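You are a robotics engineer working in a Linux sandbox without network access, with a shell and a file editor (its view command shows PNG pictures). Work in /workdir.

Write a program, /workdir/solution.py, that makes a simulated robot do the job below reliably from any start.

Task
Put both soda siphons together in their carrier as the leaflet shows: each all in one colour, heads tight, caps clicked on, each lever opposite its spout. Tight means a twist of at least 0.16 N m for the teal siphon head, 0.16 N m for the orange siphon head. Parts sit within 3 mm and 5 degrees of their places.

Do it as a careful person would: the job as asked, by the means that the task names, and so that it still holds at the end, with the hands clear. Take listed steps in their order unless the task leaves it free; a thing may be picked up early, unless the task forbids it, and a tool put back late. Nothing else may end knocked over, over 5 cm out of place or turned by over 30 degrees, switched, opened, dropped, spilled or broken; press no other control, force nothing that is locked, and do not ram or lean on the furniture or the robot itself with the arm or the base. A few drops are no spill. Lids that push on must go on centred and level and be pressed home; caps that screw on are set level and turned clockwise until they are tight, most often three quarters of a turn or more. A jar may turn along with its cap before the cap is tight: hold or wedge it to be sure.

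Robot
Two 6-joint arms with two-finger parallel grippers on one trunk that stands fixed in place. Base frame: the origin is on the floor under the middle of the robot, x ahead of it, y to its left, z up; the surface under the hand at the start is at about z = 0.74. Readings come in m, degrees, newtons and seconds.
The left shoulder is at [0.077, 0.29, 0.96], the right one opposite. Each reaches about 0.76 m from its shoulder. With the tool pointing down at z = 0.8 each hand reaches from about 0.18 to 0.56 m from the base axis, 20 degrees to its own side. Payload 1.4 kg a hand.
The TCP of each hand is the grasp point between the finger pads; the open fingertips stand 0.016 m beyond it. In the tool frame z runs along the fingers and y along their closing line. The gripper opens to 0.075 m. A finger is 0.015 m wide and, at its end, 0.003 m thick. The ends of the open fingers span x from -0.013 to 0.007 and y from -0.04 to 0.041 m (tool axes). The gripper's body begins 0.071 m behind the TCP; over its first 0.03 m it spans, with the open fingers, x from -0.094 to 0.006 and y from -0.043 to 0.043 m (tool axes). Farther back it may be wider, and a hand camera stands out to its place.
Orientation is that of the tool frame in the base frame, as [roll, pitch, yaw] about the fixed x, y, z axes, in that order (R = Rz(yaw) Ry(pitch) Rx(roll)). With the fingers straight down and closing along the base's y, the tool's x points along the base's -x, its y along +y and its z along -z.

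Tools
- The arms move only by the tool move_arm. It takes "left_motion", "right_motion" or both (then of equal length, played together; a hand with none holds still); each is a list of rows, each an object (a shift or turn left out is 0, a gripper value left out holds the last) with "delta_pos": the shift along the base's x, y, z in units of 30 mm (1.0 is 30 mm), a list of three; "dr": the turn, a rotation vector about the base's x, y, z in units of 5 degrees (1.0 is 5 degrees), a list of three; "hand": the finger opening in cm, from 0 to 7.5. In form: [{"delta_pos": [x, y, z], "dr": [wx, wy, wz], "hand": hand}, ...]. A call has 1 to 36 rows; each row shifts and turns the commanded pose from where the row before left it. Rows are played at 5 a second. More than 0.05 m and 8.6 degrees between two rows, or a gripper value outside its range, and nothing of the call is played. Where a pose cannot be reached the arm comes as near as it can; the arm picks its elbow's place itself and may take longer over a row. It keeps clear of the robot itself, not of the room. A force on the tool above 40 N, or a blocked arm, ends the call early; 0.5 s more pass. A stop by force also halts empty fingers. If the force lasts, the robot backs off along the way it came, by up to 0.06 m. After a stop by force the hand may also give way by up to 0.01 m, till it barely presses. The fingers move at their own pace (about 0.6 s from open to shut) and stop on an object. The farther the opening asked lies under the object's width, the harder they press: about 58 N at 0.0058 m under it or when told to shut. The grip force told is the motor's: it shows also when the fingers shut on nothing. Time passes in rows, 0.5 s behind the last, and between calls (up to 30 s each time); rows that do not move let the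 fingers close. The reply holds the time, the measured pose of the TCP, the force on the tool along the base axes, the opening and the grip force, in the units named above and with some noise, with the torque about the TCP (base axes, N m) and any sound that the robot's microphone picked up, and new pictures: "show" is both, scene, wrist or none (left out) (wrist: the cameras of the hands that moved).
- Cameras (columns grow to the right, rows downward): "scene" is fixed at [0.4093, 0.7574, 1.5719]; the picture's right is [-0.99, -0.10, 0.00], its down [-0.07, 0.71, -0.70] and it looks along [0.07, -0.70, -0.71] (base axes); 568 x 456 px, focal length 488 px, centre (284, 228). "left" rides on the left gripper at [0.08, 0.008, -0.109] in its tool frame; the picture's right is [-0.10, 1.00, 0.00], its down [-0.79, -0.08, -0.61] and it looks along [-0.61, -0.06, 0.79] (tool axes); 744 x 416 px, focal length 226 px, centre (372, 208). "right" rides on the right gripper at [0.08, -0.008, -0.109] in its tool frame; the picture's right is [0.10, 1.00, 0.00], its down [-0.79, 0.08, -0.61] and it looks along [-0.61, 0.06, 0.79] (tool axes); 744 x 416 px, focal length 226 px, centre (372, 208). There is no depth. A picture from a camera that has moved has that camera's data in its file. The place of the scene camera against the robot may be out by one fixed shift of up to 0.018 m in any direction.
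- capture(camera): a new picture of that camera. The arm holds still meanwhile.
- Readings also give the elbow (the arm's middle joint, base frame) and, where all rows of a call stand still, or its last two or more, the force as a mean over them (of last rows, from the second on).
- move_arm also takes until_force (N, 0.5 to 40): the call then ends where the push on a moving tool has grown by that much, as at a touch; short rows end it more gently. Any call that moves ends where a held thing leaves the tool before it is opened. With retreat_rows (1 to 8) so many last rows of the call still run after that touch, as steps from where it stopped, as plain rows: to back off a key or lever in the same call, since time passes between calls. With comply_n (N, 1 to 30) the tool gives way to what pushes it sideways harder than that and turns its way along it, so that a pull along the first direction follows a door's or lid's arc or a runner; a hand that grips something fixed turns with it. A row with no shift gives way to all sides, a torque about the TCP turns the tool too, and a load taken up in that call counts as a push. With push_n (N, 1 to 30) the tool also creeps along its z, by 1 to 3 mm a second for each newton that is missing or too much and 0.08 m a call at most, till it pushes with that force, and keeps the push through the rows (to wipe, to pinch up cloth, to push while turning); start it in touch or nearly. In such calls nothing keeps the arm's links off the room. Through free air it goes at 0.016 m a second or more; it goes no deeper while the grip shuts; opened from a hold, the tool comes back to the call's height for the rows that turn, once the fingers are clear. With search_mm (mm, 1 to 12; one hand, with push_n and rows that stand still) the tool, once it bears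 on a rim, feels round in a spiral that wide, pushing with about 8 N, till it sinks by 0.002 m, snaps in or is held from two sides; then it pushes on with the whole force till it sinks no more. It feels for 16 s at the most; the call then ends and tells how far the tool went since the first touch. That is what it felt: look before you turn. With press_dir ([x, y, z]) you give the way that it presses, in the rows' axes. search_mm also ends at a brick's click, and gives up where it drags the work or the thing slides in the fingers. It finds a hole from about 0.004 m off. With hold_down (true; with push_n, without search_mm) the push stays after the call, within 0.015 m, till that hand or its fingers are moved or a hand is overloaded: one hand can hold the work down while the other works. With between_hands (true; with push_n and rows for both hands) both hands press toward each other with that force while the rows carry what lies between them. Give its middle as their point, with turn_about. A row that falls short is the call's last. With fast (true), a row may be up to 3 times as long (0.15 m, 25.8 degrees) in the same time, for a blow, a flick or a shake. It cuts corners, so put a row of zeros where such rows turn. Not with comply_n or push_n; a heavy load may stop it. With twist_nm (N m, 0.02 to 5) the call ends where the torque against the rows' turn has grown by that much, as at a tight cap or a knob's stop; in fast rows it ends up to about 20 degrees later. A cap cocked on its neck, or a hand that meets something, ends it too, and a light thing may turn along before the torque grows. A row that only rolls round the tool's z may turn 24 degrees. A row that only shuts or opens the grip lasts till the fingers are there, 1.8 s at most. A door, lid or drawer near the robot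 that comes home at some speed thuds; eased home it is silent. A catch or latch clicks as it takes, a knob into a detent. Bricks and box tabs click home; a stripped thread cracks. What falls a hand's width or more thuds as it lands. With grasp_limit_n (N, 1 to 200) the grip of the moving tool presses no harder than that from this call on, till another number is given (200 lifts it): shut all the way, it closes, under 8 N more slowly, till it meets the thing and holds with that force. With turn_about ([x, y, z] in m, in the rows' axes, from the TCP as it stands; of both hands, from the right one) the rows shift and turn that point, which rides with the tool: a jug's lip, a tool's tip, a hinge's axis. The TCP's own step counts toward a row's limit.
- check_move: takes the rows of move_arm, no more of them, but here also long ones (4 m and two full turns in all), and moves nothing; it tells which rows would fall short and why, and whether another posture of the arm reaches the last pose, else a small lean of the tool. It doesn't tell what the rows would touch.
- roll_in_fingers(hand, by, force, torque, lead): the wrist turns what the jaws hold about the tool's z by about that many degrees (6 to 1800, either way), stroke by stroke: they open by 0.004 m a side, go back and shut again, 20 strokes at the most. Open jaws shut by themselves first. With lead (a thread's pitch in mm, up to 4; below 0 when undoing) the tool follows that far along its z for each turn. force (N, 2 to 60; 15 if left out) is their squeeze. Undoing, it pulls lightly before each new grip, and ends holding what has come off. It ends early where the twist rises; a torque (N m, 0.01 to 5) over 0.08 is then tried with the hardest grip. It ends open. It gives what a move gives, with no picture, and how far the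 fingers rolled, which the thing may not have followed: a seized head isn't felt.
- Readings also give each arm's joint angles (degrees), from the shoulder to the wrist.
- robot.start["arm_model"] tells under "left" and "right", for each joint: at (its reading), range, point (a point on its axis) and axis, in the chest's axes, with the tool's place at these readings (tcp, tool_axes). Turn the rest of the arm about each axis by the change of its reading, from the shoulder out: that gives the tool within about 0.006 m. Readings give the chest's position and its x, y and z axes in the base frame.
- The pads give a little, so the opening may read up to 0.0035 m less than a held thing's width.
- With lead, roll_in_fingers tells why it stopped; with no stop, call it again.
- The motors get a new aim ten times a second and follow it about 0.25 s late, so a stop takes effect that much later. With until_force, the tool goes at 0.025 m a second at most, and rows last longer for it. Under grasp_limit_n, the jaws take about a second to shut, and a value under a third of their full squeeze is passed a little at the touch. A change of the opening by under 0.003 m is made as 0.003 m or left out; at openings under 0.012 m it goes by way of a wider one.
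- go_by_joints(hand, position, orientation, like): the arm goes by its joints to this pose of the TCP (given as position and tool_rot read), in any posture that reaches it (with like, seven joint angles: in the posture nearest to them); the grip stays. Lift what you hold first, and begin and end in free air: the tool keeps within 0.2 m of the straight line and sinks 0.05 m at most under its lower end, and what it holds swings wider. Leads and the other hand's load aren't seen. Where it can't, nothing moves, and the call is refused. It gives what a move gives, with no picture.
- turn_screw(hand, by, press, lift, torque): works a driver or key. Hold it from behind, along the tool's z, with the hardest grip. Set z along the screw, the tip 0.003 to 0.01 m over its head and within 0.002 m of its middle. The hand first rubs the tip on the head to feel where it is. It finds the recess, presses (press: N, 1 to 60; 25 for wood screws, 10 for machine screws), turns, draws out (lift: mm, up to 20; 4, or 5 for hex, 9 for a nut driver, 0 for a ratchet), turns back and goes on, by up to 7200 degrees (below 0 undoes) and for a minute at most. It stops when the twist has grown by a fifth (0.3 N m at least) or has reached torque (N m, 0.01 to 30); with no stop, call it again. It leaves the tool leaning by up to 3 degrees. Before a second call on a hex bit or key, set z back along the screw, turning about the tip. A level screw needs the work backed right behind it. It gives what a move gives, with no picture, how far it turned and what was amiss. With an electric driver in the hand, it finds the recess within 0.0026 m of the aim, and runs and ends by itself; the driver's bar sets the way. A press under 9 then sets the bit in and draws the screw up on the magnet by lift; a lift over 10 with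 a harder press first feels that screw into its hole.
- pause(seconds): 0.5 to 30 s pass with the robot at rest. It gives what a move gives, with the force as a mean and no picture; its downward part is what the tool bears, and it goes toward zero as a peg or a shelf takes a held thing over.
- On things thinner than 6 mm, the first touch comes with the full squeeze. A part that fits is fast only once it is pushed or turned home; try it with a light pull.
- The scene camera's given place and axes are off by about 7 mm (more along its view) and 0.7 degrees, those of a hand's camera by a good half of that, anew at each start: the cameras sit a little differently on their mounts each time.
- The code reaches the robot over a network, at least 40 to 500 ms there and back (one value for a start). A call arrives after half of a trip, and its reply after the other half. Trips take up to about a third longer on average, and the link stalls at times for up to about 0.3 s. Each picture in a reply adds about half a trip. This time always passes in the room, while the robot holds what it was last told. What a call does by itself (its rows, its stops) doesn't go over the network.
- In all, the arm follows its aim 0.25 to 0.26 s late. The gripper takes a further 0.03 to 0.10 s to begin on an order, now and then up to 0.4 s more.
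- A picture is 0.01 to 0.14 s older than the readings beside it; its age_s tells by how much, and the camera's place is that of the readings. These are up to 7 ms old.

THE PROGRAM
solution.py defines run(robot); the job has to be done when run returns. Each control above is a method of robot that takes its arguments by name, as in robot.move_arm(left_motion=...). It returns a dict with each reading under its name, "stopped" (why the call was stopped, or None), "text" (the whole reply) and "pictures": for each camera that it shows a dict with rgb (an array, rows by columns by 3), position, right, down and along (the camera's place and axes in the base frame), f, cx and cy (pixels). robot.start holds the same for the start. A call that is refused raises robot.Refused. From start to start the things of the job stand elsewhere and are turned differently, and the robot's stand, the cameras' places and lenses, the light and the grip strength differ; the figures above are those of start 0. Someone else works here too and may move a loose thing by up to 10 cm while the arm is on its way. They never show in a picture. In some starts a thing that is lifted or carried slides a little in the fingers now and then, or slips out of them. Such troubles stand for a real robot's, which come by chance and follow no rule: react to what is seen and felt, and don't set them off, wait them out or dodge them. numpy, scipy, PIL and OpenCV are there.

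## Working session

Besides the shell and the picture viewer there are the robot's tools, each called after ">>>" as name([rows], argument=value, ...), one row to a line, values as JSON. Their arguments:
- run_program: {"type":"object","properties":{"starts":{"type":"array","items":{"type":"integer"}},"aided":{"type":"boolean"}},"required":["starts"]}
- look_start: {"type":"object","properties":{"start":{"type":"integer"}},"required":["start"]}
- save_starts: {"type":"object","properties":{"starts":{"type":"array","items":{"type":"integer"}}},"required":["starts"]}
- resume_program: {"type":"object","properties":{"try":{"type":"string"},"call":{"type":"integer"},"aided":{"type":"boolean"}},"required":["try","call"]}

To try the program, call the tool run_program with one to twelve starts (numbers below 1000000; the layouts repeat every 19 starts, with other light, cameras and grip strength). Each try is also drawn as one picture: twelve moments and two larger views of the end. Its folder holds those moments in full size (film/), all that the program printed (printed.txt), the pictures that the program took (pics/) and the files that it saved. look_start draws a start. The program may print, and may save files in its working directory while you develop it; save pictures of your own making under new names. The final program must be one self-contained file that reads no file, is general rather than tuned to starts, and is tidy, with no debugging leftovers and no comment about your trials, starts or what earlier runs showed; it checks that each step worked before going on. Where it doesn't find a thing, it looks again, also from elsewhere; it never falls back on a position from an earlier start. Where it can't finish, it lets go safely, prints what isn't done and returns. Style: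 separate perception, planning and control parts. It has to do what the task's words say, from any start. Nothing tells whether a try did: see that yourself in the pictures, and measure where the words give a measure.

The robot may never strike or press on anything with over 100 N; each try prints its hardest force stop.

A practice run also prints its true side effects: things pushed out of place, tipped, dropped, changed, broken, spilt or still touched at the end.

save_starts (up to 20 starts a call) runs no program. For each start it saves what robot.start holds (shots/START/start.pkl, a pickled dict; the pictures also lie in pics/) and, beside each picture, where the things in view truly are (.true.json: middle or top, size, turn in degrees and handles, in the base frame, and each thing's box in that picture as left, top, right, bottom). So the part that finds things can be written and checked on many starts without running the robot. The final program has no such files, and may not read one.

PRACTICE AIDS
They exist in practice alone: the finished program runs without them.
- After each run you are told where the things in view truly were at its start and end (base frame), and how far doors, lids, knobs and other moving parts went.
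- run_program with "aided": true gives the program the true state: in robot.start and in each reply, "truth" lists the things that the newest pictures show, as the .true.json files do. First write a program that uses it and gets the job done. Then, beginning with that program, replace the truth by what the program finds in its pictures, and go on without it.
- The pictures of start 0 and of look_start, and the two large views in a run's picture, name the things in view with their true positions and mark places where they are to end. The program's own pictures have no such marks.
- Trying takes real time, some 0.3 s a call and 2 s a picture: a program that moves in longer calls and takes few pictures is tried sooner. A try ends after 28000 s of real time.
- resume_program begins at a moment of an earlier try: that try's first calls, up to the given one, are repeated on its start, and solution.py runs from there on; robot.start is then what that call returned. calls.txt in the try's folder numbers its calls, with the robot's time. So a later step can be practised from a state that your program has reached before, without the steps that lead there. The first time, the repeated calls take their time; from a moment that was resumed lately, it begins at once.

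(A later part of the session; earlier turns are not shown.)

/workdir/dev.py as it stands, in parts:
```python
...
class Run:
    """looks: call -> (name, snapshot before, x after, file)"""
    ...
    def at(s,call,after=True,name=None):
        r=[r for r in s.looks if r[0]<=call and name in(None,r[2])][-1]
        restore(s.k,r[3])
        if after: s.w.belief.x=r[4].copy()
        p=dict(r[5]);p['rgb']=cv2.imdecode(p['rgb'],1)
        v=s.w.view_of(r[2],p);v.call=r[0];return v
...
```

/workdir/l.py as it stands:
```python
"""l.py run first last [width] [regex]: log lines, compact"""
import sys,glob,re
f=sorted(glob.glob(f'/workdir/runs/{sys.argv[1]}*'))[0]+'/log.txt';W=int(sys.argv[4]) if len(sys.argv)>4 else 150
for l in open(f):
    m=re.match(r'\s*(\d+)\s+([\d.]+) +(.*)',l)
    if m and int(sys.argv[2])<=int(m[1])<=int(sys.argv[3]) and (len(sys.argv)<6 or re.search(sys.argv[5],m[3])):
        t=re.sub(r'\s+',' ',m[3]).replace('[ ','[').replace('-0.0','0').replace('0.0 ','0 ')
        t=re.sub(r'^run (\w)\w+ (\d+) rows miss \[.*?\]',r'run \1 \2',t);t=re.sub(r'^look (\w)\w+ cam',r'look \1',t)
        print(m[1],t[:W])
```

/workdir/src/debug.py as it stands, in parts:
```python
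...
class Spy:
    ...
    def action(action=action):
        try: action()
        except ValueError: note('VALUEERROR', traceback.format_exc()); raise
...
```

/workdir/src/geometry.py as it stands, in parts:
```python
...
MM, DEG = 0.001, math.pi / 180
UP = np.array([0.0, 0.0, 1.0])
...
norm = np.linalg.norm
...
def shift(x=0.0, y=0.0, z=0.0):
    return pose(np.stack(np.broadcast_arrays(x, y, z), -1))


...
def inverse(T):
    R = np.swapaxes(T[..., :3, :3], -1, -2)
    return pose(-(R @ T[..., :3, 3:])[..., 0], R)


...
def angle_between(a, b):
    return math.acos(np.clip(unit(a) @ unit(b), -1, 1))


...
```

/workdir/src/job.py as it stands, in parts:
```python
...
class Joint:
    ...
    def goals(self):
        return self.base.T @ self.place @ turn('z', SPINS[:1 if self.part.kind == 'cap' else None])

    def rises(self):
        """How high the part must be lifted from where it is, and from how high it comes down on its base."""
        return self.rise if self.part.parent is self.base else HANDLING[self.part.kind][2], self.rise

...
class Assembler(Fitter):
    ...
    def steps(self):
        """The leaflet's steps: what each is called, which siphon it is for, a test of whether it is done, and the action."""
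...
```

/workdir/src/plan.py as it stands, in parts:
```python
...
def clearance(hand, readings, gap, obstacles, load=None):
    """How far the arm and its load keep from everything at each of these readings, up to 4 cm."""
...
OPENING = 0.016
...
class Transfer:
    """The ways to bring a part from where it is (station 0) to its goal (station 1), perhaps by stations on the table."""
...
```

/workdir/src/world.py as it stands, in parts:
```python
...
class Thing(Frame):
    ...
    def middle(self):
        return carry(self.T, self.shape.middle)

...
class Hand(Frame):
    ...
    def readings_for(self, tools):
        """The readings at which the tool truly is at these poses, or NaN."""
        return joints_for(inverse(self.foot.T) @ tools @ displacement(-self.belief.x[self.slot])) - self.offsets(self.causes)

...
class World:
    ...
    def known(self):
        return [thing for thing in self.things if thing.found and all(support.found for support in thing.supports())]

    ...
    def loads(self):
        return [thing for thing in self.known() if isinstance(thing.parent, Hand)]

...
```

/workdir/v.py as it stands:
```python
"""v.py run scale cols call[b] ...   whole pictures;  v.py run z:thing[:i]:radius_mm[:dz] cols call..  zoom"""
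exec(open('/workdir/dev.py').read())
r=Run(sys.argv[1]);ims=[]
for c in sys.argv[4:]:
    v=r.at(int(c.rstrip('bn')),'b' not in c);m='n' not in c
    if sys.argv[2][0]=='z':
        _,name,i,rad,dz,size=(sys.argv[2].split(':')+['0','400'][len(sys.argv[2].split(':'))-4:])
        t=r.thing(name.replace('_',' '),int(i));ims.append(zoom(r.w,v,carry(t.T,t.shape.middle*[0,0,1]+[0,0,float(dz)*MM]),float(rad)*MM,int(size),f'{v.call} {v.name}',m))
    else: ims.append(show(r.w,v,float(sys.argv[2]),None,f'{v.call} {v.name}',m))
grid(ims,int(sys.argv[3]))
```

>>> run_program(starts=[22,27,32,33,35,36,37,48,50,43,40,42], aided=true)

```text
start 22: the program ran to its end; ended at 1019 s after 559 calls; force stops 0; side effects: none; picture: runs/027_start22/film.png
truly, at the start (base frame, m): teal siphon bottle middle [0.405, 0.448, 0.817], turned 5.0 degrees; rubber neck seal middle [0.539, 0.252, 0.747], turned -95.0 degrees; dip tube middle [0.504, -0.126, 0.819], turned -89.0 degrees; brass valve pin middle [0.434, 0.305, 0.756], turned 40.0 degrees; orange siphon bottle middle [0.377, 0.141, 0.817], turned -118.0 degrees; rubber neck seal middle [0.654, -0.139, 0.747], turned -45.0 degrees; dip tube middle [0.505, -0.19, 0.819], turned -89.0 degrees; brass valve pin middle [0.479, -0.062, 0.756], turned 176.0 degrees; teal siphon head middle [0.601, -0.28, 0.756], turned 86.0 degrees; teal lever cap middle [0.442, 0.022, 0.754], turned -153.0 degrees; orange siphon head middle [0.778, -0.176, 0.756], turned 141.0 degrees; orange lever cap middle [0.475, -0.296, 0.754], turned 141.0 degrees; tube stand middle [0.505, -0.158, 0.769], turned -89.0 degrees; siphon carrier middle [0.6, 0.07, 0.762], turned -90.0 degrees
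truly, at the end (base frame, m): teal siphon bottle middle [0.6, 0.133, 0.829], turned 98.0 degrees; brass valve pin middle [0.434, 0.305, 0.756], turned 40.0 degrees; orange siphon bottle middle [0.6, 0.007, 0.829], turned -118.0 degrees; rubber neck seal middle [0.6, 0.006, 0.908], turned -44.0 degrees; dip tube middle [0.6, 0.006, 0.856], turned -75.0 degrees; brass valve pin middle [0.479, -0.062, 0.756], turned 176.0 degrees; teal siphon head middle [0.585, 0.134, 0.925], turned -92.0 degrees; teal lever cap middle [0.442, 0.022, 0.754], turned -153.0 degrees; orange siphon head middle [0.778, -0.176, 0.756], turned 141.0 degrees; orange lever cap middle [0.475, -0.296, 0.754], turned 141.0 degrees; tube stand middle [0.505, -0.158, 0.769], turned -89.0 degrees
Setback: the orange head isn't where it was
Setback: the orange head isn't where it was
Setback: the orange head isn't where it was
Setback: the orange head isn't where it was
Setback: the orange head isn't where it was
Setback: the orange head isn't where it was
Setback: the orange head isn't where it was
Setback: the orange head isn't where it was
Not done: fitting the head of the orange siphon
Not done: tightening the head of the orange siphon
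Not done: turning the spout to the front of the orange siphon
Not done: fitting the pin of the teal siphon
Not done: fitting the pin of the orange siphon
Not done: fitting the cap of the teal siphon
Not done: fitting the cap of the orange siphon
leave: 559 calls, 1019 s, real 1996 s, cpu 101 s, 1111 MB

start 27: the program ran to its end; ended at 380 s after 238 calls; force stops 0; side effects: soda tube1 is still touched; picture: runs/027_start27/film.png
truly, at the start (base frame, m): teal siphon bottle middle [0.444, 0.383, 0.817], turned -128.0 degrees; rubber neck seal middle [0.431, 0.067, 0.747], turned 159.0 degrees; dip tube middle [0.492, -0.031, 0.819], turned -84.0 degrees; brass valve pin middle [0.505, 0.022, 0.756], turned 135.0 degrees; orange siphon bottle middle [0.428, 0.239, 0.817], turned -142.0 degrees; rubber neck seal middle [0.636, 0.414, 0.747], turned -61.0 degrees; dip tube middle [0.498, -0.095, 0.819], turned -84.0 degrees; brass valve pin middle [0.427, 0.114, 0.756], turned -59.0 degrees; teal siphon head middle [0.485, -0.205, 0.756], turned 117.0 degrees; teal lever cap middle [0.576, -0.34, 0.754], turned -112.0 degrees; orange siphon head middle [0.635, -0.007, 0.756], turned -180.0 degrees; orange lever cap middle [0.646, -0.131, 0.754], turned 66.0 degrees; tube stand middle [0.495, -0.063, 0.769], turned -84.0 degrees; siphon carrier middle [0.6, 0.17, 0.762], turned -90.0 degrees
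truly, at the end (base frame, m): teal siphon bottle middle [0.599, 0.232, 0.829], turned -126.0 degrees; rubber neck seal middle [0.602, 0.108, 0.908], turned -157.0 degrees; dip tube middle [0.6, 0.232, 0.856], turned -60.0 degrees; brass valve pin middle [0.505, 0.022, 0.756], turned 135.0 degrees; orange siphon bottle middle [0.602, 0.108, 0.829], turned -142.0 degrees; rubber neck seal middle [0.6, 0.232, 0.908], turned -82.0 degrees; dip tube middle [0.498, -0.093, 0.893], turned -84.0 degrees; brass valve pin middle [0.427, 0.114, 0.756], turned -59.0 degrees; teal siphon head middle [0.485, -0.205, 0.756], turned 117.0 degrees; teal lever cap middle [0.576, -0.34, 0.754], turned -112.0 degrees; orange siphon head middle [0.635, -0.007, 0.756], turned -180.0 degrees; orange lever cap middle [0.646, -0.131, 0.754], turned 66.0 degrees; tube stand middle [0.495, -0.063, 0.769], turned -84.0 degrees; siphon carrier middle [0.6, 0.17, 0.762], turned -90.0 degrees
Setback: the red seal isn't where it was
Setback: there is no way to bring the white tube to its place
Setback: there is no way to bring the white tube to its place
Setback: there is nowhere to put the white tube down
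Setback: there is no way to bring the white tube to its place
Setback: there is no way to bring the white tube to its place
Setback: there is nowhere to put the white tube down
Setback: there is no way to bring the white tube to its place
Setback: there is no way to bring the white tube to its place
Setback: there is nowhere to put the white tube down
Setback: there is nowhere to put the white tube down
Setback: there is nowhere to put the white tube down
leave: 238 calls, 380 s, real 741 s, cpu 56 s, 1088 MB

start 32: the program ran to its end; ended at 1744 s after 957 calls; force stops 0; side effects: none; picture: runs/027_start32/film.png
truly, at the start (base frame, m): teal siphon bottle middle [0.422, 0.27, 0.817], turned 77.0 degrees; rubber neck seal middle [0.539, -0.194, 0.747], turned -140.0 degrees; dip tube middle [0.466, -0.19, 0.819], turned -91.0 degrees; brass valve pin middle [0.336, -0.239, 0.756], turned 97.0 degrees; orange siphon bottle middle [0.725, 0.2, 0.817], turned 157.0 degrees; rubber neck seal middle [0.525, 0.371, 0.747], turned 99.0 degrees; dip tube middle [0.465, -0.254, 0.819], turned -91.0 degrees; brass valve pin middle [0.392, -0.232, 0.756], turned 42.0 degrees; teal siphon head middle [0.478, -0.386, 0.756], turned -28.0 degrees; teal lever cap middle [0.653, -0.302, 0.754], turned -82.0 degrees; orange siphon head middle [0.735, -0.195, 0.756], turned -101.0 degrees; orange lever cap middle [0.626, -0.386, 0.754], turned 87.0 degrees; tube stand middle [0.466, -0.222, 0.769], turned -91.0 degrees; siphon carrier middle [0.6, -0.03, 0.762], turned -90.0 degrees
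truly, at the end (base frame, m): teal siphon bottle middle [0.601, 0.032, 0.829], turned 130.0 degrees; brass valve pin middle [0.598, -0.092, 0.949], turned 157.0 degrees; orange siphon bottle middle [0.598, -0.091, 0.829], turned -84.0 degrees; teal siphon head middle [0.585, 0.031, 0.925], turned -85.0 degrees; teal lever cap middle [0.615, 0.037, 0.957], turned -70.0 degrees; orange siphon head middle [0.583, -0.092, 0.925], turned -89.0 degrees; orange lever cap middle [0.613, -0.092, 0.957], turned -90.0 degrees; tube stand middle [0.466, -0.222, 0.769], turned -91.0 degrees
Setback: the orange head isn't where it was
Setback: the orange cap isn't where it was
Setback: the orange cap isn't where it was
Setback: the orange cap isn't where it was
Setback: the orange cap isn't where it was
leave: 957 calls, 1744 s, real 3648 s, cpu 189 s, 1089 MB

start 33: the program ran to its end; ended at 183 s after 112 calls; force stops 0; side effects: none; picture: runs/027_start33/film.png
truly, at the start (base frame, m): teal siphon bottle middle [0.387, 0.267, 0.817], turned -144.0 degrees; rubber neck seal middle [0.512, 0.048, 0.747], turned -26.0 degrees; dip tube middle [0.515, -0.305, 0.819], turned -77.0 degrees; brass valve pin middle [0.395, -0.373, 0.756], turned -103.0 degrees; orange siphon bottle middle [0.703, 0.208, 0.817], turned -178.0 degrees; rubber neck seal middle [0.352, 0.084, 0.747], turned 3.0 degrees; dip tube middle [0.529, -0.368, 0.819], turned -77.0 degrees; brass valve pin middle [0.449, -0.056, 0.756], turned 130.0 degrees; teal siphon head middle [0.417, -0.607, 0.756], turned -110.0 degrees; teal lever cap middle [0.474, -0.223, 0.754], turned -171.0 degrees; orange siphon head middle [0.318, -0.309, 0.756], turned -139.0 degrees; orange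 lever cap middle [0.761, -0.51, 0.754], turned -36.0 degrees; tube stand middle [0.522, -0.336, 0.769], turned -77.0 degrees; siphon carrier middle [0.6, -0.13, 0.762], turned -90.0 degrees
truly, at the end (base frame, m): teal siphon bottle middle [0.39, 0.275, 0.817], turned -143.0 degrees; rubber neck seal middle [0.512, 0.048, 0.747], turned -26.0 degrees; dip tube middle [0.515, -0.305, 0.819], turned -77.0 degrees; orange siphon bottle middle [0.703, 0.208, 0.817], turned -178.0 degrees; rubber neck seal middle [0.352, 0.084, 0.747], turned 3.0 degrees; dip tube middle [0.529, -0.368, 0.819], turned -77.0 degrees; brass valve pin middle [0.449, -0.056, 0.756], turned 130.0 degrees; teal siphon head middle [0.417, -0.607, 0.756], turned -110.0 degrees; teal lever cap middle [0.474, -0.223, 0.754], turned -171.0 degrees; orange siphon head middle [0.318, -0.309, 0.756], turned -139.0 degrees; orange lever cap middle [0.761, -0.51, 0.754], turned -36.0 degrees
Setback: the right hand didn't get there
Setback: the right hand didn't get there
Setback: the right hand didn't get there
Setback: the right hand didn't get there
Setback: the right hand didn't get there
Setback: the right hand didn't get there
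Setback: the right hand didn't get there
Setback: the right hand didn't get there
Setback: the right hand didn't get there
Setback: the right hand didn't get there
Setback: the right hand didn't get there
Not done: fitting the bottle of the teal siphon
Not done: fitting the bottle of the orange siphon
Not done: fitting the seal of the teal siphon
Not done: fitting the seal of the orange siphon
Not done: fitting the tube of the teal siphon
Not done: fitting the tube of the orange siphon
Not done: fitting the head of the teal siphon
Not done: tightening the head of the teal siphon
Not done: turning the spout to the front of the teal siphon
Not done: fitting the head of the orange siphon
Not done: tightening the head of the orange siphon
Not done: turning the spout to the front of the orange siphon
Not done: fitting the pin of the teal siphon
Not done: fitting the pin of the orange siphon
Not done: fitting the cap of the teal siphon
Not done: fitting the cap of the orange siphon
leave: 112 calls, 183 s, real 274 s, cpu 20 s, 660 MB

start 35: the program ran to its end; ended at 1465 s after 863 calls; force stops 0; side effects: none; picture: runs/027_start35/film.png
truly, at the start (base frame, m): teal siphon bottle middle [0.509, 0.421, 0.817], turned 168.0 degrees; rubber neck seal middle [0.551, 0.192, 0.747], turned -74.0 degrees; dip tube middle [0.516, -0.208, 0.819], turned -76.0 degrees; brass valve pin middle [0.312, -0.162, 0.756], turned 95.0 degrees; orange siphon bottle middle [0.401, 0.183, 0.817], turned 56.0 degrees; rubber neck seal middle [0.426, 0.068, 0.747], turned -18.0 degrees; dip tube middle [0.532, -0.27, 0.819], turned -76.0 degrees; brass valve pin middle [0.395, -0.117, 0.756], turned 134.0 degrees; teal siphon head middle [0.305, -0.381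, 0.756], turned -130.0 degrees; teal lever cap middle [0.385, -0.031, 0.754], turned 104.0 degrees; orange siphon head middle [0.634, -0.335, 0.756], turned 5.0 degrees; orange lever cap middle [0.64, -0.166, 0.754], turned 19.0 degrees; siphon carrier middle [0.6, 0.02, 0.762], turned -90.0 degrees; tube stand middle [0.524, -0.239, 0.769], turned -76.0 degrees
truly, at the end (base frame, m): teal siphon bottle middle [0.599, 0.082, 0.829], turned -88.0 degrees; brass valve pin middle [0.599, -0.041, 0.949], turned 125.0 degrees; orange siphon bottle middle [0.599, -0.041, 0.829], turned 132.0 degrees; teal siphon head middle [0.583, 0.082, 0.925], turned -90.0 degrees; teal lever cap middle [0.613, 0.081, 0.957], turned -91.0 degrees; orange siphon head middle [0.584, -0.041, 0.925], turned -91.0 degrees; orange lever cap middle [0.408, 0.121, 0.754], turned -31.0 degrees; tube stand middle [0.525, -0.239, 0.769], turned -76.0 degrees
Setback: the brass pin doesn't go in
Setback: the orange cap isn't where it was
Setback: the orange cap isn't where it was
Setback: the orange cap isn't where it was
Setback: the orange cap isn't where it was
Setback: the orange cap isn't where it was
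Setback: the orange cap isn't where it was
Setback: the orange cap isn't where it was
Setback: the orange cap isn't where it was
Not done: fitting the cap of the orange siphon
leave: 863 calls, 1465 s, real 2901 s, cpu 198 s, 662 MB

start 36: the program ran to its end; ended at 791 s after 486 calls; force stops 0; side effects: none; picture: runs/027_start36/film.png
truly, at the start (base frame, m): teal siphon bottle middle [0.523, 0.207, 0.817], turned -140.0 degrees; rubber neck seal middle [0.308, 0.176, 0.747], turned 151.0 degrees; dip tube middle [0.385, -0.288, 0.819], turned -97.0 degrees; brass valve pin middle [0.385, 0.025, 0.756], turned -74.0 degrees; orange siphon bottle middle [0.397, 0.159, 0.817], turned 0.0 degrees; rubber neck seal middle [0.377, -0.122, 0.747], turned 118.0 degrees; dip tube middle [0.378, -0.351, 0.819], turned -97.0 degrees; brass valve pin middle [0.259, -0.183, 0.756], turned -52.0 degrees; teal siphon head middle [0.354, -0.191, 0.756], turned 101.0 degrees; teal lever cap middle [0.537, -0.351, 0.754], turned -60.0 degrees; orange siphon head middle [0.254, -0.459, 0.756], turned 158.0 degrees; orange lever cap middle [0.456, -0.48, 0.754], turned -127.0 degrees; tube stand middle [0.381, -0.32, 0.769], turned -97.0 degrees; siphon carrier middle [0.5, -0.08, 0.762], turned -90.0 degrees
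truly, at the end (base frame, m): teal siphon bottle middle [0.512, 0.122, 0.778], turned 78.0 degrees; rubber neck seal middle [0.58, 0.173, 0.761], turned 124.0 degrees; dip tube middle [0.539, 0.143, 0.767], turned -55.0 degrees; orange siphon bottle middle [0.499, -0.144, 0.829], turned -43.0 degrees; rubber neck seal middle [0.499, -0.144, 0.908], turned 107.0 degrees; dip tube middle [0.499, -0.143, 0.856], turned -75.0 degrees; teal siphon head middle [0.585, 0.195, 0.755], turned 106.0 degrees; teal lever cap middle [0.537, -0.351, 0.754], turned -60.0 degrees; orange siphon head middle [0.254, -0.459, 0.756], turned 158.0 degrees; orange lever cap middle [0.456, -0.48, 0.754], turned -127.0 degrees; tube stand middle [0.383, -0.32, 0.769], turned -96.0 degrees
Setback: the teal bottle has shifted in the fingers
Setback: the teal bottle doesn't go in
Setback: the teal bottle doesn't go in
Setback: the teal head isn't where it was
Setback: the teal head isn't where it was
Setback: the teal head isn't where it was
Setback: the teal head isn't where it was
Setback: the teal head isn't where it was
Setback: the teal head isn't where it was
Setback: the teal head isn't where it was
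Setback: the teal head isn't where it was
Not done: fitting the head of the teal siphon
Not done: tightening the head of the teal siphon
Not done: turning the spout to the front of the teal siphon
Not done: fitting the head of the orange siphon
Not done: tightening the head of the orange siphon
Not done: turning the spout to the front of the orange siphon
Not done: fitting the pin of the teal siphon
Not done: fitting the pin of the orange siphon
Not done: fitting the cap of the teal siphon
Not done: fitting the cap of the orange siphon
leave: 486 calls, 790 s, real 1448 s, cpu 99 s, 348 MB

start 37: the program ran to its end; ended at 1161 s after 566 calls; force stops 0; side effects: none; picture: runs/027_start37/film.png
truly, at the start (base frame, m): teal siphon bottle middle [0.451, 0.198, 0.817], turned -126.0 degrees; rubber neck seal middle [0.49, -0.149, 0.747], turned 1.0 degrees; dip tube middle [0.435, -0.211, 0.819], turned -81.0 degrees; brass valve pin middle [0.713, -0.127, 0.756], turned -14.0 degrees; orange siphon bottle middle [0.629, 0.088, 0.817], turned 65.0 degrees; rubber neck seal middle [0.391, 0.042, 0.747], turned 147.0 degrees; dip tube middle [0.445, -0.274, 0.819], turned -81.0 degrees; brass valve pin middle [0.575, -0.342, 0.756], turned 118.0 degrees; teal siphon head middle [0.625, -0.51, 0.756], turned -178.0 degrees; teal lever cap middle [0.421, -0.101, 0.754], turned 31.0 degrees; orange siphon head middle [0.44, -0.447, 0.756], turned -9.0 degrees; orange lever cap middle [0.542, -0.662, 0.754], turned -179.0 degrees; tube stand middle [0.44, -0.243, 0.769], turned -81.0 degrees; siphon carrier middle [0.6, -0.13, 0.762], turned -90.0 degrees
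truly, at the end (base frame, m): teal siphon bottle middle [0.6, -0.066, 0.829], turned -81.0 degrees; rubber neck seal middle [0.6, -0.191, 0.907], turned 146.0 degrees; dip tube middle [0.601, -0.067, 0.856], turned -2.0 degrees; brass valve pin middle [0.713, -0.141, 0.747], turned -2.0 degrees; orange siphon bottle middle [0.6, -0.191, 0.829], turned 129.0 degrees; rubber neck seal middle [0.601, -0.066, 0.907], turned -171.0 degrees; dip tube middle [0.599, -0.191, 0.856], turned 6.0 degrees; brass valve pin middle [0.575, -0.342, 0.756], turned 118.0 degrees; teal siphon head middle [0.585, -0.068, 0.925], turned -85.0 degrees; teal lever cap middle [0.421, -0.101, 0.754], turned 31.0 degrees; orange siphon head middle [0.585, -0.19, 0.925], turned -91.0 degrees; orange lever cap middle [0.542, -0.662, 0.754], turned -179.0 degrees; tube stand middle [0.442, -0.243, 0.769], turned -81.0 degrees
Setback: no hand can get at the brass pin
Setback: no hand can get at the brass pin
Setback: no hand can get at the brass pin
Setback: no hand can get at the brass pin
Setback: no hand can get at the brass pin
Setback: no hand can get at the brass pin
Setback: no hand can get at the brass pin
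Setback: no hand can get at the brass pin
Not done: fitting the pin of the teal siphon
Not done: fitting the pin of the orange siphon
Not done: fitting the cap of the teal siphon
Not done: fitting the cap of the orange siphon
leave: 566 calls, 1160 s, real 2253 s, cpu 127 s, 359 MB

start 48: the program ran to its end; ended at 2065 s after 1144 calls; force stops 0; side effects: none; picture: runs/027_start48/film.png
truly, at the start (base frame, m): teal siphon bottle middle [0.422, 0.138, 0.817], turned 77.0 degrees; rubber neck seal middle [0.582, 0.268, 0.747], turned -115.0 degrees; dip tube middle [0.534, -0.316, 0.819], turned -93.0 degrees; brass valve pin middle [0.459, -0.034, 0.756], turned 42.0 degrees; orange siphon bottle middle [0.565, 0.139, 0.817], turned 4.0 degrees; rubber neck seal middle [0.452, 0.219, 0.747], turned -75.0 degrees; dip tube middle [0.531, -0.38, 0.819], turned -93.0 degrees; brass valve pin middle [0.436, -0.163, 0.756], turned 53.0 degrees; teal siphon head middle [0.765, -0.343, 0.756], turned -57.0 degrees; teal lever cap middle [0.451, -0.105, 0.754], turned -73.0 degrees; orange siphon head middle [0.405, -0.252, 0.756], turned 29.0 degrees; orange lever cap middle [0.483, -0.489, 0.754], turned 5.0 degrees; tube stand middle [0.532, -0.348, 0.769], turned -93.0 degrees; siphon carrier middle [0.6, -0.08, 0.762], turned -90.0 degrees
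truly, at the end (base frame, m): teal siphon bottle middle [0.598, -0.018, 0.829], turned 106.0 degrees; orange siphon bottle middle [0.6, -0.143, 0.829], turned -161.0 degrees; brass valve pin middle [0.6, -0.143, 0.949], turned 56.0 degrees; teal siphon head middle [0.583, -0.019, 0.925], turned -87.0 degrees; teal lever cap middle [0.613, -0.019, 0.957], turned -93.0 degrees; orange siphon head middle [0.585, -0.143, 0.925], turned -90.0 degrees; orange lever cap middle [0.483, -0.489, 0.754], turned 5.0 degrees; tube stand middle [0.534, -0.349, 0.769], turned -93.0 degrees; siphon carrier middle [0.6, -0.08, 0.762], turned -90.0 degrees
Setback: the teal head isn't where it was
Setback: the teal head doesn't sit in its place
Setback: stopped in row 9 (right hand): the held thing left the tool; the commanded pose is now the measured one
Setback: the teal cap has slipped out of the fingers
Setback: the teal cap isn't where it was
Setback: the teal cap isn't where it was
Setback: the orange cap isn't where it was
Setback: the orange cap isn't where it was
Setback: the orange cap isn't where it was
Setback: the orange cap isn't where it was
Setback: the orange cap isn't where it was
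Setback: the orange cap isn't where it was
fit orange cap: 1144 calls, 2065 s, real 4369 s, cpu 364 s, 355 MB

start 50: the program ran to its end; ended at 652 s after 366 calls; force stops 0; side effects: soda tube0 is still touched; picture: runs/027_start50/film.png
truly, at the start (base frame, m): teal siphon bottle middle [0.486, 0.554, 0.817], turned -39.0 degrees; rubber neck seal middle [0.561, 0.254, 0.747], turned -50.0 degrees; dip tube middle [0.506, -0.145, 0.819], turned -111.0 degrees; brass valve pin middle [0.37, -0.001, 0.756], turned 61.0 degrees; orange siphon bottle middle [0.362, 0.144, 0.817], turned -17.0 degrees; rubber neck seal middle [0.305, 0.028, 0.747], turned 114.0 degrees; dip tube middle [0.482, -0.205, 0.819], turned -111.0 degrees; brass valve pin middle [0.44, 0.241, 0.756], turned -8.0 degrees; teal siphon head middle [0.676, -0.138, 0.756], turned -5.0 degrees; teal lever cap middle [0.478, -0.345, 0.754], turned 38.0 degrees; orange siphon head middle [0.715, -0.31, 0.756], turned 60.0 degrees; orange lever cap middle [0.478, 0.01, 0.754], turned 9.0 degrees; siphon carrier middle [0.6, 0.07, 0.762], turned -90.0 degrees; tube stand middle [0.494, -0.175, 0.769], turned -111.0 degrees
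truly, at the end (base frame, m): teal siphon bottle middle [0.599, 0.132, 0.829], turned -85.0 degrees; rubber neck seal middle [0.6, 0.132, 0.908], turned -68.0 degrees; dip tube middle [0.506, -0.145, 0.896], turned -111.0 degrees; brass valve pin middle [0.37, -0.001, 0.756], turned 61.0 degrees; orange siphon bottle middle [0.599, 0.007, 0.829], turned -48.0 degrees; rubber neck seal middle [0.6, 0.008, 0.908], turned 84.0 degrees; dip tube middle [0.483, -0.205, 0.819], turned -112.0 degrees; brass valve pin middle [0.44, 0.241, 0.756], turned -8.0 degrees; teal siphon head middle [0.676, -0.138, 0.756], turned -5.0 degrees; teal lever cap middle [0.478, -0.345, 0.754], turned 38.0 degrees; orange siphon head middle [0.715, -0.31, 0.756], turned 60.0 degrees; orange lever cap middle [0.478, 0.01, 0.754], turned 9.0 degrees; tube stand middle [0.494, -0.175, 0.769], turned -111.0 degrees; siphon carrier middle [0.6, 0.07, 0.762], turned -90.0 degrees
Setback: there is no way to bring the white tube to its place
Setback: there is no way to bring the white tube to its place
Setback: there is nowhere to put the white tube down
Setback: there is no way to bring the white tube to its place
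Setback: there is no way to bring the white tube to its place
Setback: there is nowhere to put the white tube down
Setback: there is no way to bring the white tube to its place
Setback: there is no way to bring the white tube to its place
Setback: there is nowhere to put the white tube down
Setback: there is nowhere to put the white tube down
Setback: there is nowhere to put the white tube down
Not done: fitting the tube of the teal siphon
Not done: fitting the tube of the orange siphon
Not done: fitting the head of the teal siphon
Not done: tightening the head of the teal siphon
Not done: turning the spout to the front of the teal siphon
Not done: fitting the head of the orange siphon
Not done: tightening the head of the orange siphon
Not done: turning the spout to the front of the orange siphon
Not done: fitting the pin of the teal siphon
Not done: fitting the pin of the orange siphon
Not done: fitting the cap of the teal siphon
Not done: fitting the cap of the orange siphon
leave: 366 calls, 652 s, real 1155 s, cpu 52 s, 347 MB

start 43: the program ran to its end; ended at 410 s after 207 calls; force stops 0; side effects: soda tube0 is still touched; picture: runs/027_start43/film.png
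truly, at the start (base frame, m): teal siphon bottle middle [0.321, 0.178, 0.817], turned 81.0 degrees; rubber neck seal middle [0.62, 0.263, 0.747], turned -106.0 degrees; dip tube middle [0.486, -0.11, 0.819], turned -90.0 degrees; brass valve pin middle [0.51, 0.122, 0.756], turned -146.0 degrees; orange siphon bottle middle [0.499, 0.335, 0.817], turned -110.0 degrees; rubber neck seal middle [0.493, 0.244, 0.747], turned 115.0 degrees; dip tube middle [0.486, -0.174, 0.819], turned -90.0 degrees; brass valve pin middle [0.525, -0.266, 0.756], turned -128.0 degrees; teal siphon head middle [0.384, -0.197, 0.756], turned 138.0 degrees; teal lever cap middle [0.644, -0.152, 0.754], turned -108.0 degrees; orange siphon head middle [0.468, -0.327, 0.756], turned -176.0 degrees; orange lever cap middle [0.471, 0.037, 0.754], turned 43.0 degrees; tube stand middle [0.486, -0.142, 0.769], turned -90.0 degrees; siphon carrier middle [0.6, 0.07, 0.762], turned -90.0 degrees
truly, at the end (base frame, m): teal siphon bottle middle [0.6, 0.133, 0.829], turned 67.0 degrees; rubber neck seal middle [0.6, 0.133, 0.908], turned -120.0 degrees; dip tube middle [0.485, -0.11, 0.893], turned -90.0 degrees; brass valve pin middle [0.51, 0.122, 0.756], turned -146.0 degrees; orange siphon bottle middle [0.601, 0.007, 0.829], turned -141.0 degrees; rubber neck seal middle [0.601, 0.008, 0.908], turned 97.0 degrees; dip tube middle [0.486, -0.174, 0.819], turned -90.0 degrees; brass valve pin middle [0.525, -0.266, 0.756], turned -128.0 degrees; teal siphon head middle [0.384, -0.197, 0.756], turned 138.0 degrees; teal lever cap middle [0.644, -0.152, 0.754], turned -108.0 degrees; orange siphon head middle [0.468, -0.327, 0.756], turned -176.0 degrees; orange lever cap middle [0.471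, 0.037, 0.754], turned 43.0 degrees; tube stand middle [0.486, -0.142, 0.769], turned -90.0 degrees; siphon carrier middle [0.6, 0.07, 0.762], turned -90.0 degrees
Setback: there is no way to bring the white tube to its place
Setback: there is no way to bring the white tube to its place
Setback: there is nowhere to put the white tube down
Setback: there is no way to bring the white tube to its place
Setback: there is no way to bring the white tube to its place
Setback: there is nowhere to put the white tube down
Setback: there is no way to bring the white tube to its place
Setback: there is no way to bring the white tube to its place
Setback: there is nowhere to put the white tube down
Setback: there is nowhere to put the white tube down
Setback: there is nowhere to put the white tube down
Not done: fitting the tube of the teal siphon
Not done: fitting the tube of the orange siphon
Not done: fitting the head of the teal siphon
Not done: tightening the head of the teal siphon
Not done: turning the spout to the front of the teal siphon
Not done: fitting the head of the orange siphon
Not done: tightening the head of the orange siphon
Not done: turning the spout to the front of the orange siphon
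Not done: fitting the pin of the teal siphon
Not done: fitting the pin of the orange siphon
Not done: fitting the cap of the teal siphon
Not done: fitting the cap of the orange siphon
leave: 207 calls, 410 s, real 786 s, cpu 55 s, 660 MB

start 40: the program ran to its end; ended at 1467 s after 807 calls; force stops 0; side effects: none; picture: runs/027_start40/film.png
truly, at the start (base frame, m): teal siphon bottle middle [0.41, 0.137, 0.817], turned 29.0 degrees; rubber neck seal middle [0.279, -0.048, 0.747], turned 179.0 degrees; dip tube middle [0.438, -0.241, 0.819], turned -94.0 degrees; brass valve pin middle [0.566, -0.286, 0.756], turned -85.0 degrees; orange siphon bottle middle [0.628, 0.259, 0.817], turned 171.0 degrees; rubber neck seal middle [0.255, 0.196, 0.747], turned -103.0 degrees; dip tube middle [0.433, -0.305, 0.819], turned -94.0 degrees; brass valve pin middle [0.611, -0.312, 0.756], turned -25.0 degrees; teal siphon head middle [0.438, -0.394, 0.756], turned 9.0 degrees; teal lever cap middle [0.336, -0.254, 0.754], turned 14.0 degrees; orange siphon head middle [0.301, -0.406, 0.756], turned -91.0 degrees; orange lever cap middle [0.469, -0.488, 0.754], turned -168.0 degrees; tube stand middle [0.435, -0.273, 0.769], turned -94.0 degrees; siphon carrier middle [0.55, -0.08, 0.762], turned -90.0 degrees
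truly, at the end (base frame, m): teal siphon bottle middle [0.55, -0.017, 0.829], turned 89.0 degrees; brass valve pin middle [0.55, -0.017, 0.949], turned -103.0 degrees; orange siphon bottle middle [0.549, -0.141, 0.829], turned 156.0 degrees; brass valve pin middle [0.549, -0.141, 0.949], turned -13.0 degrees; teal siphon head middle [0.535, -0.016, 0.925], turned -92.0 degrees; teal lever cap middle [0.565, -0.017, 0.957], turned -91.0 degrees; orange siphon head middle [0.533, -0.14, 0.925], turned -92.0 degrees; orange lever cap middle [0.563, -0.141, 0.957], turned -92.0 degrees; tube stand middle [0.437, -0.273, 0.769], turned -94.0 degrees
Setback: the right hand didn't get there
Setback: the right hand didn't get there
Setback: the right hand didn't get there
Setback: the brass pin has slipped out of the fingers
leave: 807 calls, 1467 s, real 2885 s, cpu 82 s, 357 MB

start 42: the program ran to its end; ended at 1308 s after 714 calls; force stops 0; side effects: none; picture: runs/027_start42/film.png
truly, at the start (base frame, m): teal siphon bottle middle [0.426, 0.13, 0.817], turned 154.0 degrees; rubber neck seal middle [0.472, 0.248, 0.747], turned -75.0 degrees; dip tube middle [0.468, -0.203, 0.819], turned -81.0 degrees; brass valve pin middle [0.284, -0.326, 0.756], turned -143.0 degrees; orange siphon bottle middle [0.597, 0.193, 0.817], turned -86.0 degrees; rubber neck seal middle [0.403, -0.125, 0.747], turned 164.0 degrees; dip tube middle [0.478, -0.266, 0.819], turned -81.0 degrees; brass valve pin middle [0.321, -0.104, 0.756], turned 125.0 degrees; teal siphon head middle [0.281, -0.191, 0.756], turned -138.0 degrees; teal lever cap middle [0.411, -0.016, 0.754], turned -11.0 degrees; orange siphon head middle [0.506, -0.535, 0.756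], turned -70.0 degrees; orange lever cap middle [0.577, -0.334, 0.754], turned -132.0 degrees; tube stand middle [0.473, -0.235, 0.769], turned -81.0 degrees; siphon carrier middle [0.55, -0.03, 0.762], turned -90.0 degrees
truly, at the end (base frame, m): teal siphon bottle middle [0.55, 0.033, 0.829], turned -106.0 degrees; brass valve pin middle [0.548, -0.092, 0.949], turned -169.0 degrees; orange siphon bottle middle [0.549, -0.092, 0.829], turned -112.0 degrees; teal siphon head middle [0.534, 0.033, 0.925], turned -90.0 degrees; teal lever cap middle [0.564, 0.038, 0.957], turned -71.0 degrees; orange siphon head middle [0.533, -0.092, 0.925], turned -88.0 degrees; orange lever cap middle [0.563, -0.092, 0.957], turned -89.0 degrees; tube stand middle [0.474, -0.235, 0.769], turned -81.0 degrees
Setback: the teal head has slipped out of the fingers
Setback: the brass pin has shifted in the fingers
leave: 714 calls, 1308 s, real 2623 s, cpu 141 s, 356 MB
```

```bash
cd /workdir; head -1 runs/027_start43/log.txt; python3 l.py 027_start43 165 207 200 | head -30; cat > t39.py <<'E'
exec(open('/workdir/t16.py').read().split('if __na'+'me__')[0])
r=Run(sys.argv[1]);c=int(sys.argv[2]);r.at(c);w=r.w;part=w.loads()[0];st=r.k.steps()
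j=[s.action.args[0] for s in st if getattr(s.action.args[0],'part',None) is part][0]
T=Transfer(w,part,j.goals(),j.rises());E=np.nonzero(T.hold==T.held)[0];print(len(E),T.cost[E]);g=T.grasps[-1];print(g/[1,1,1,MM],part.parent.gap)
for e in E[np.argsort(T.cost[E])][:4]:
    leg=T.leg(e);R=leg.hand.readings_for(shift(z=np.linspace(0.004,leg.rise,5))@leg.tool)
    c={t.name:clearance(leg.hand,R,leg.width+OPENING,[(t.shape,t.T,0)]).min() for t in w.known() if t is not part}
    c['self']=clearance(leg.hand,R,leg.width+OPENING,[(part.shape,leg.place,-0.003)]).min()
    print(np.round(R[0]/DEG),sorted((round(v/MM,1),n) for n,v in c.items())[:3])
E

```

```text
   0    0.0 BEGIN 21:37:20 /workdir/runs/027_start43 layout 3
176 trim 12 calls [0.7 -0.6 1.1 0.5 0.6 0.1] -> [0.2 0.3 0.8 -0.3 1.3 0.3] True
177 look l 0.4mm 0.09deg wcarrier:91/99 tbottle:134/64 obottle:309/99 bstand:214/99 wtube:106/99 wtube:375/99 ohead:136/98 tcap:106/99 rseal:139/97 rseal:350/99 bpin:108/99
178 look r 0.2mm 0.03deg wcarrier:135/99 tbottle:154/88 obottle:235/99 rseal:78/97 rseal:50/97
178 OFFSET [0.4 0.1 11.6 0.8 0.7 0] +- [0.2 0.2 0.1 0.3 0.3 0.1]
182 entered [-1.1 0.3 2.3 0.9 1.5 0]
182 push_home 
183 look l 0.3mm 0.03deg wcarrier:145/99 tbottle:153/76 obottle:299/99 bstand:249/99 wtube:84/99 wtube:394/99 ohead:128/97 tcap:112/99 rseal:106/97 rseal:340/99 bpin:105/99
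183 home [-1.1 0.2 2.6 1.0 1.7 0]
184 fingers (0.040400000000000005,) 40.6
185 run l 5 [0 -0.1 -0.5 0 0 0.0]
185 confirm 
185 shows_in red seal in orange bottle
186 look l 0.3mm 0.05deg obottle:245/99 bstand:118/99 wtube:139/99 wtube:267/99 ohead:94/98 tcap:106/99 rseal:98/99 rseal:154/99 bpin:105/99
187 look r 0.3mm 0.05deg wcarrier:135/99 tbottle:148/88 obottle:211/99 rseal:58/99 rseal:50/97
187 shows True
187 confirmed True [0.1 0.1 -0.2 0 0.1 0] [([0.601, 0.008, 0.908], 0, 97.0, 0.9)]
187 STEP fit white tube
187 take white tube left lean 52 at [0.49 -0.11 0.75] q [-45. 38. 86. 1. 2. -1.]
187 park right
188 run r 19 [0.5 -0.1 -0.4 0.2 0.2 0.0]
189 run l 10 [0.1 -0.4 -1.6 -0.1 -0.1 0.0]
190 look l 0.5mm 0.03deg obottle:176/99 bstand:90/99 wtube:257/98 wtube:201/98 ohead:174/99 tcap:82/99 rseal:135/99 bpin:44/99
190 trim 0 calls [0.7 0.2 1.8 0.1 0 0.1] -> [0.7 0.2 1.8 0.1 0 0.1] True
191 run l 7 [-0.9 -0.6 0.1 -0.1 -0.2 -0.1]
192 look l 0.8mm 0.03deg wcarrier:126/99 obottle:398/99 bstand:253/99 wtube:221/98 wtube:316/99 thead:240/99 ohead:166/99 tcap:112/99 rseal:98/99
194 trim 2 calls [0.3 0.6 -3.8 0.1 0.2 0.2] -> [0.3 0.1 -1.0 -0.3 0.1 0] True
195 fingers (0, 20) 16.5
196 run l 8 [-1.1 0.7 -2.5 0.1 0.2 0.0]
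197 look l 0.6mm 0.11deg obottle:166/99 bstand:94/99 wtube:252/98 wtube:396/97^11.3 ohead:164/99^1.1 tcap:88/99 rseal:134/99 bpin:42/99
197 STEP fit white tube
```

```bash
cd /workdir && python3 t39.py 027_start43 197; for s in 27 50; do grep -A14 "take white tube" runs/027_start$s/log.txt | grep "look\|fingers" | tail -4 | cut -c1-200; done; python3 v.py 027_start43 1 2 192 197
```

```text
0 []
[[  -0.51   -0.71    0.49   -6.52]
 [  -0.49    0.71    0.51   -6.4 ]
 [  -0.71    0.02   -0.71  147.12]
 [   0.      0.      0.   1000.  ]] 0.0165
 219  332.7     look left cam 0.9mm 0.17deg wtube:200/99^1.1 thead:121/99 tcap:84/99^1.3 ocap:98/99^1.0
 221  335.8     look left cam 1.2mm 0.23deg wcarrier:78/99^1.9 bstand:191/99^1.6 wtube:315/98^1.5 thead:241/99^1.5 ohead:235/98^1.7 tcap:84/99^2.0 ocap:90/99^1.9
 226  342.2     fingers (0, 20) 16.6
 228  345.0     look left cam 0.7mm 0.08deg wtube:381/97^10.6 thead:166/99^1.1 ohead:32/99 tcap:80/99^1.3 ocap:88/99^1.1
 341  589.0     look left cam 0.2mm 0.15deg bstand:78/99 wtube:227/99 wtube:271/98 thead:106/99 ohead:144/99^1.1 tcap:90/99
 343  592.8     look left cam 0.5mm 0.11deg wcarrier:48/99 obottle:87/99 bstand:276/99 wtube:322/99 wtube:255/99 thead:291/98 ohead:132/99 tcap:90/99
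 354  612.2     fingers (0, 20) 17.1
 356  615.4     look left cam 1.1mm 0.14deg bstand:76/99^1.3 wtube:407/98^11.8 wtube:273/99^1.3 thead:99/99^1.5 ohead:150/99^1.8 tcap:93/99^1.4
```

View /workdir/v/a.png

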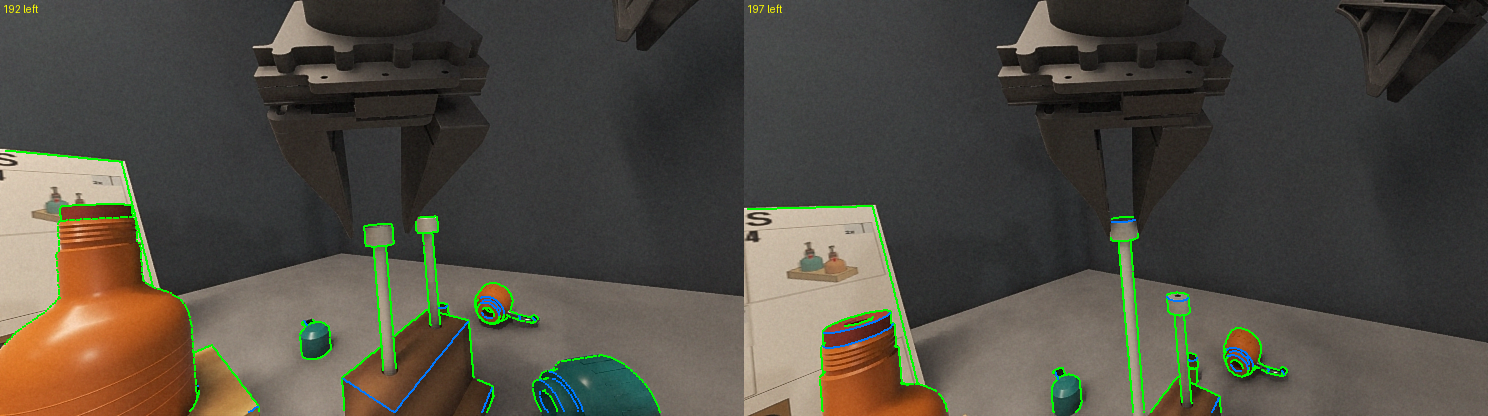

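```bash
cd /workdir && cat > t40.py <<'E'
exec(open('/workdir/dev.py').read())
# in-hand tilt of tubes after the lift: believed and true
for run in sorted(glob.glob('runs/02[67]_*')):
    name=run.split('/')[-1];L=open(run+'/log.txt').read().split('\n');r=None
    for i,l in enumerate(L):
        if 'take white tube' in l:
            f=[j for j in range(i,min(i+16,len(L))) if 'fingers (0, 20)' in L[j]]
            if not f: continue
            lk=[x for x in L[f[0]:f[0]+4] if ' look ' in x]
            if not lk: continue
            r=r or Run(name);c=int(lk[0].split()[0]);r.at(c);P=r.w.loads()
            if not P: continue
            tr=[t for t in r.calls[c][4].get('truth') or [] if 'dip' in t['name'] and t['centre'][2]>0.86 and norm(np.array(t['centre'][:2])-P[0].middle[:2])<0.03]
            g=inverse(P[0].T)@P[0].parent.T
            print(name,c,' '.join(l.split()[5:8]),'now %.0f'%math.degrees(math.acos(-g[2,2])),'tilt %.1f'%(angle_between(P[0].T[:3,2],UP)/DEG),'true',[t['tilt'] for t in tr],L[f[0]].split()[-1],[x.split('miss')[1][:40] for x in L[f[0]+1:f[0]+2] if 'miss' in x])
E
python3 t40.py
```

```text
026_start19 238 left lean 52 now 50 tilt 0.9 true [0] 16.8 [' [-0.1  0.4 -0.6  0.3 -0.   0. ] [-0.1 -']
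026_start20 170 left lean 60 now 58 tilt 0.9 true [1] 17.0 [' [-0.1  1.2 -0.4  0.2  0.  -0. ] [  0.1 ']
026_start20 216 left lean 68 now 64 tilt 2.7 true [1] 17.0 [' [-0.   0.8 -0.1 -0.   0.  -0. ] [ 0.2 -']
026_start21 256 right lean 52 now 54 tilt 2.0 true [1] 16.9 [' [ 0.1 -0.2  0.  -0.3 -0.  -0. ] [ 0.5  ']
026_start23 213 left lean 52 now 51 tilt 0.5 true [0] 16.9 [' [-0.1  0.4 -0.6  0.4 -0.   0. ] [-0.9 -']
026_start24 228 left lean 52 now 51 tilt 0.6 true [1] 16.8 [' [ 0.  -0.1  0.8 -0.3 -0.1  0. ] [-1.2  ']
026_start24 281 right lean 83 now 82 tilt 2.2 true [3] 16.9 [' [ 0.   1.4 -0.  -0.4 -0.1 -0. ] [  2.3 ']
026_start25 182 right lean 38 now 38 tilt 0.5 true [1] 16.9 [' [ 0.1 -0.3  0.6 -0.3  0.   0. ] [-1.3  ']
026_start26 270 right lean 60 now 60 tilt 0.5 true [1] 16.6 [' [ 0.  -0.4  0.2  0.   0.1 -0. ] [-0.9  ']
026_start26 320 right lean 45 now 45 tilt 0.3 true [1] 16.6 [' [-0.  -0.1  0.1 -0.1  0.   0. ] [-0.5 -']
026_start30 213 right lean 45 now 45 tilt 0.8 true [1] 16.8 [' [ 0.1 -0.3  0.4 -0.4  0.   0. ] [-0.4  ']
026_start30 305 right lean 68 now 64 tilt 3.3 true [1] 17.0 [' [ 0.2  0.1  0.8 -0.4 -0.1 -0. ] [-1.3  ']
026_start30 360 right lean 38 now 39 tilt 0.9 true [1] 17.0 [' [ 0.  -0.2  0.1  0.   0.   0. ] [-0.5  ']
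026_start31 225 left lean 68 now 58 tilt 8.3 true [1] 17.0 [' [ 0.1  0.6  0.7 -0.6 -0.   0. ] [-0.1  ']
026_start31 264 left lean 68 now 67 tilt 0.2 true [1] 17.0 [' [-0.1  0.7 -0.3 -0.1  0.1  0. ] [ 0.4 -']
026_start34 266 right lean 68 now 69 tilt 2.0 true [2] 17.2 [' [ 0.  -0.1  0.1 -0.4 -0.  -0. ] [ 0.5  ']
027_start22 246 left lean 52 now 53 tilt 1.1 true [1] 16.4 [' [-0.  -0.3  0.7 -0.5  0.   0. ] [-0.7  ']
027_start22 286 right lean 60 now 55 tilt 4.3 true [1] 16.6 [' [ 0.   0.1  0.4  0.  -0.   0. ] [-1.6 -']
027_start22 305 right lean 83 now 81 tilt 85.8 true [] 16.9 [' [ 0.   0.2  0.1 -0.2 -0.  -0. ] [ 0.1  ']
027_start27 177 left lean 45 now 45 tilt 0.2 true [1] 16.6 [' [-0.  -0.1  0.1 -0.  -0.   0.1] [-0.6 -']
027_start27 228 left lean 52 now 45 tilt 7.2 true [1] 16.6 [' [ 0.   0.1  0.1 -0.1  0.   0. ] [ 0.2  ']
027_start32 204 left lean 60 now 60 tilt 1.1 true [1] 16.6 [' [ 0.   0.3  0.1 -0.1 -0.1 -0. ] [ 0.2 -']
027_start32 268 right lean 60 now 61 tilt 1.4 true [1] 16.8 [' [ 0.  -0.1  0.7 -0.4  0.   0. ] [-1.9 -']
027_start35 168 left lean 60 now 61 tilt 0.6 true [1] 17.0 [' [-0.  -0.  -0.6 -0.1 -0.   0. ] [ 0.6 -']
027_start35 208 right lean 60 now 60 tilt 1.3 true [1] 16.6 [' [ 0.1  0.   0.2  0.  -0.1 -0. ] [-1.1  ']
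027_start36 316 right lean 45 now 45 tilt 0.6 true [] 16.7 [' [ 0.  -0.5  0.1  0.1  0.  -0. ] [-0.5  ']
027_start36 352 right lean 38 now 37 tilt 0.3 true [] 16.8 [' [ 0.  -0.1  0.2 -0.1 -0.  -0.1] [-0.3  ']
027_start37 205 right lean 60 now 65 tilt 6.0 true [1] 16.9 [' [-0.   0.3  0.2 -0.3 -0.  -0. ] [ 0.2 -']
027_start37 241 right lean 52 now 57 tilt 5.0 true [1] 16.9 [' [-0.   0.   0.2 -0.1 -0.  -0.1] [-0.4 -']
027_start40 185 right lean 52 now 53 tilt 1.2 true [2] 16.5 [' [ 0.   0.1 -0.1  0.2 -0.1 -0. ] [-0.2 -']
027_start40 242 right lean 45 now 47 tilt 1.9 true [1] 16.8 [' [ 0.2 -0.1  0.1 -0.1 -0.1 -0. ] [-0.1  ']
027_start42 169 right lean 60 now 56 tilt 2.3 true [1] 16.9 [' [ 0.   0.3 -0.1  0.4  0.   0. ] [-0.5  ']
027_start42 211 right lean 52 now 53 tilt 1.5 true [1] 16.9 [' [ 0.   0.1  0.2 -0.2  0.  -0.1] [-0.7  ']
027_start43 197 left lean 52 now 45 tilt 7.1 true [1] 16.5 [' [-0.  -0.1  0.6 -0.3  0.   0. ] [-1.1  ']
027_start48 184 right lean 60 now 60 tilt 0.8 true [1] 16.8 [' [-0.   0.1 -0.4  0.6 -0.   0. ] [ 0.2 -']
027_start48 226 right lean 52 now 52 tilt 0.6 true [1] 17.0 [' [-0.1  0.  -0.  -0.   0.   0. ] [ 0.1 -']
027_start50 356 left lean 52 now 44 tilt 8.6 true [1] 17.1 [' [-0.1 -0.2  0.8 -0.5  0.   0. ] [-1.0  ']
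```

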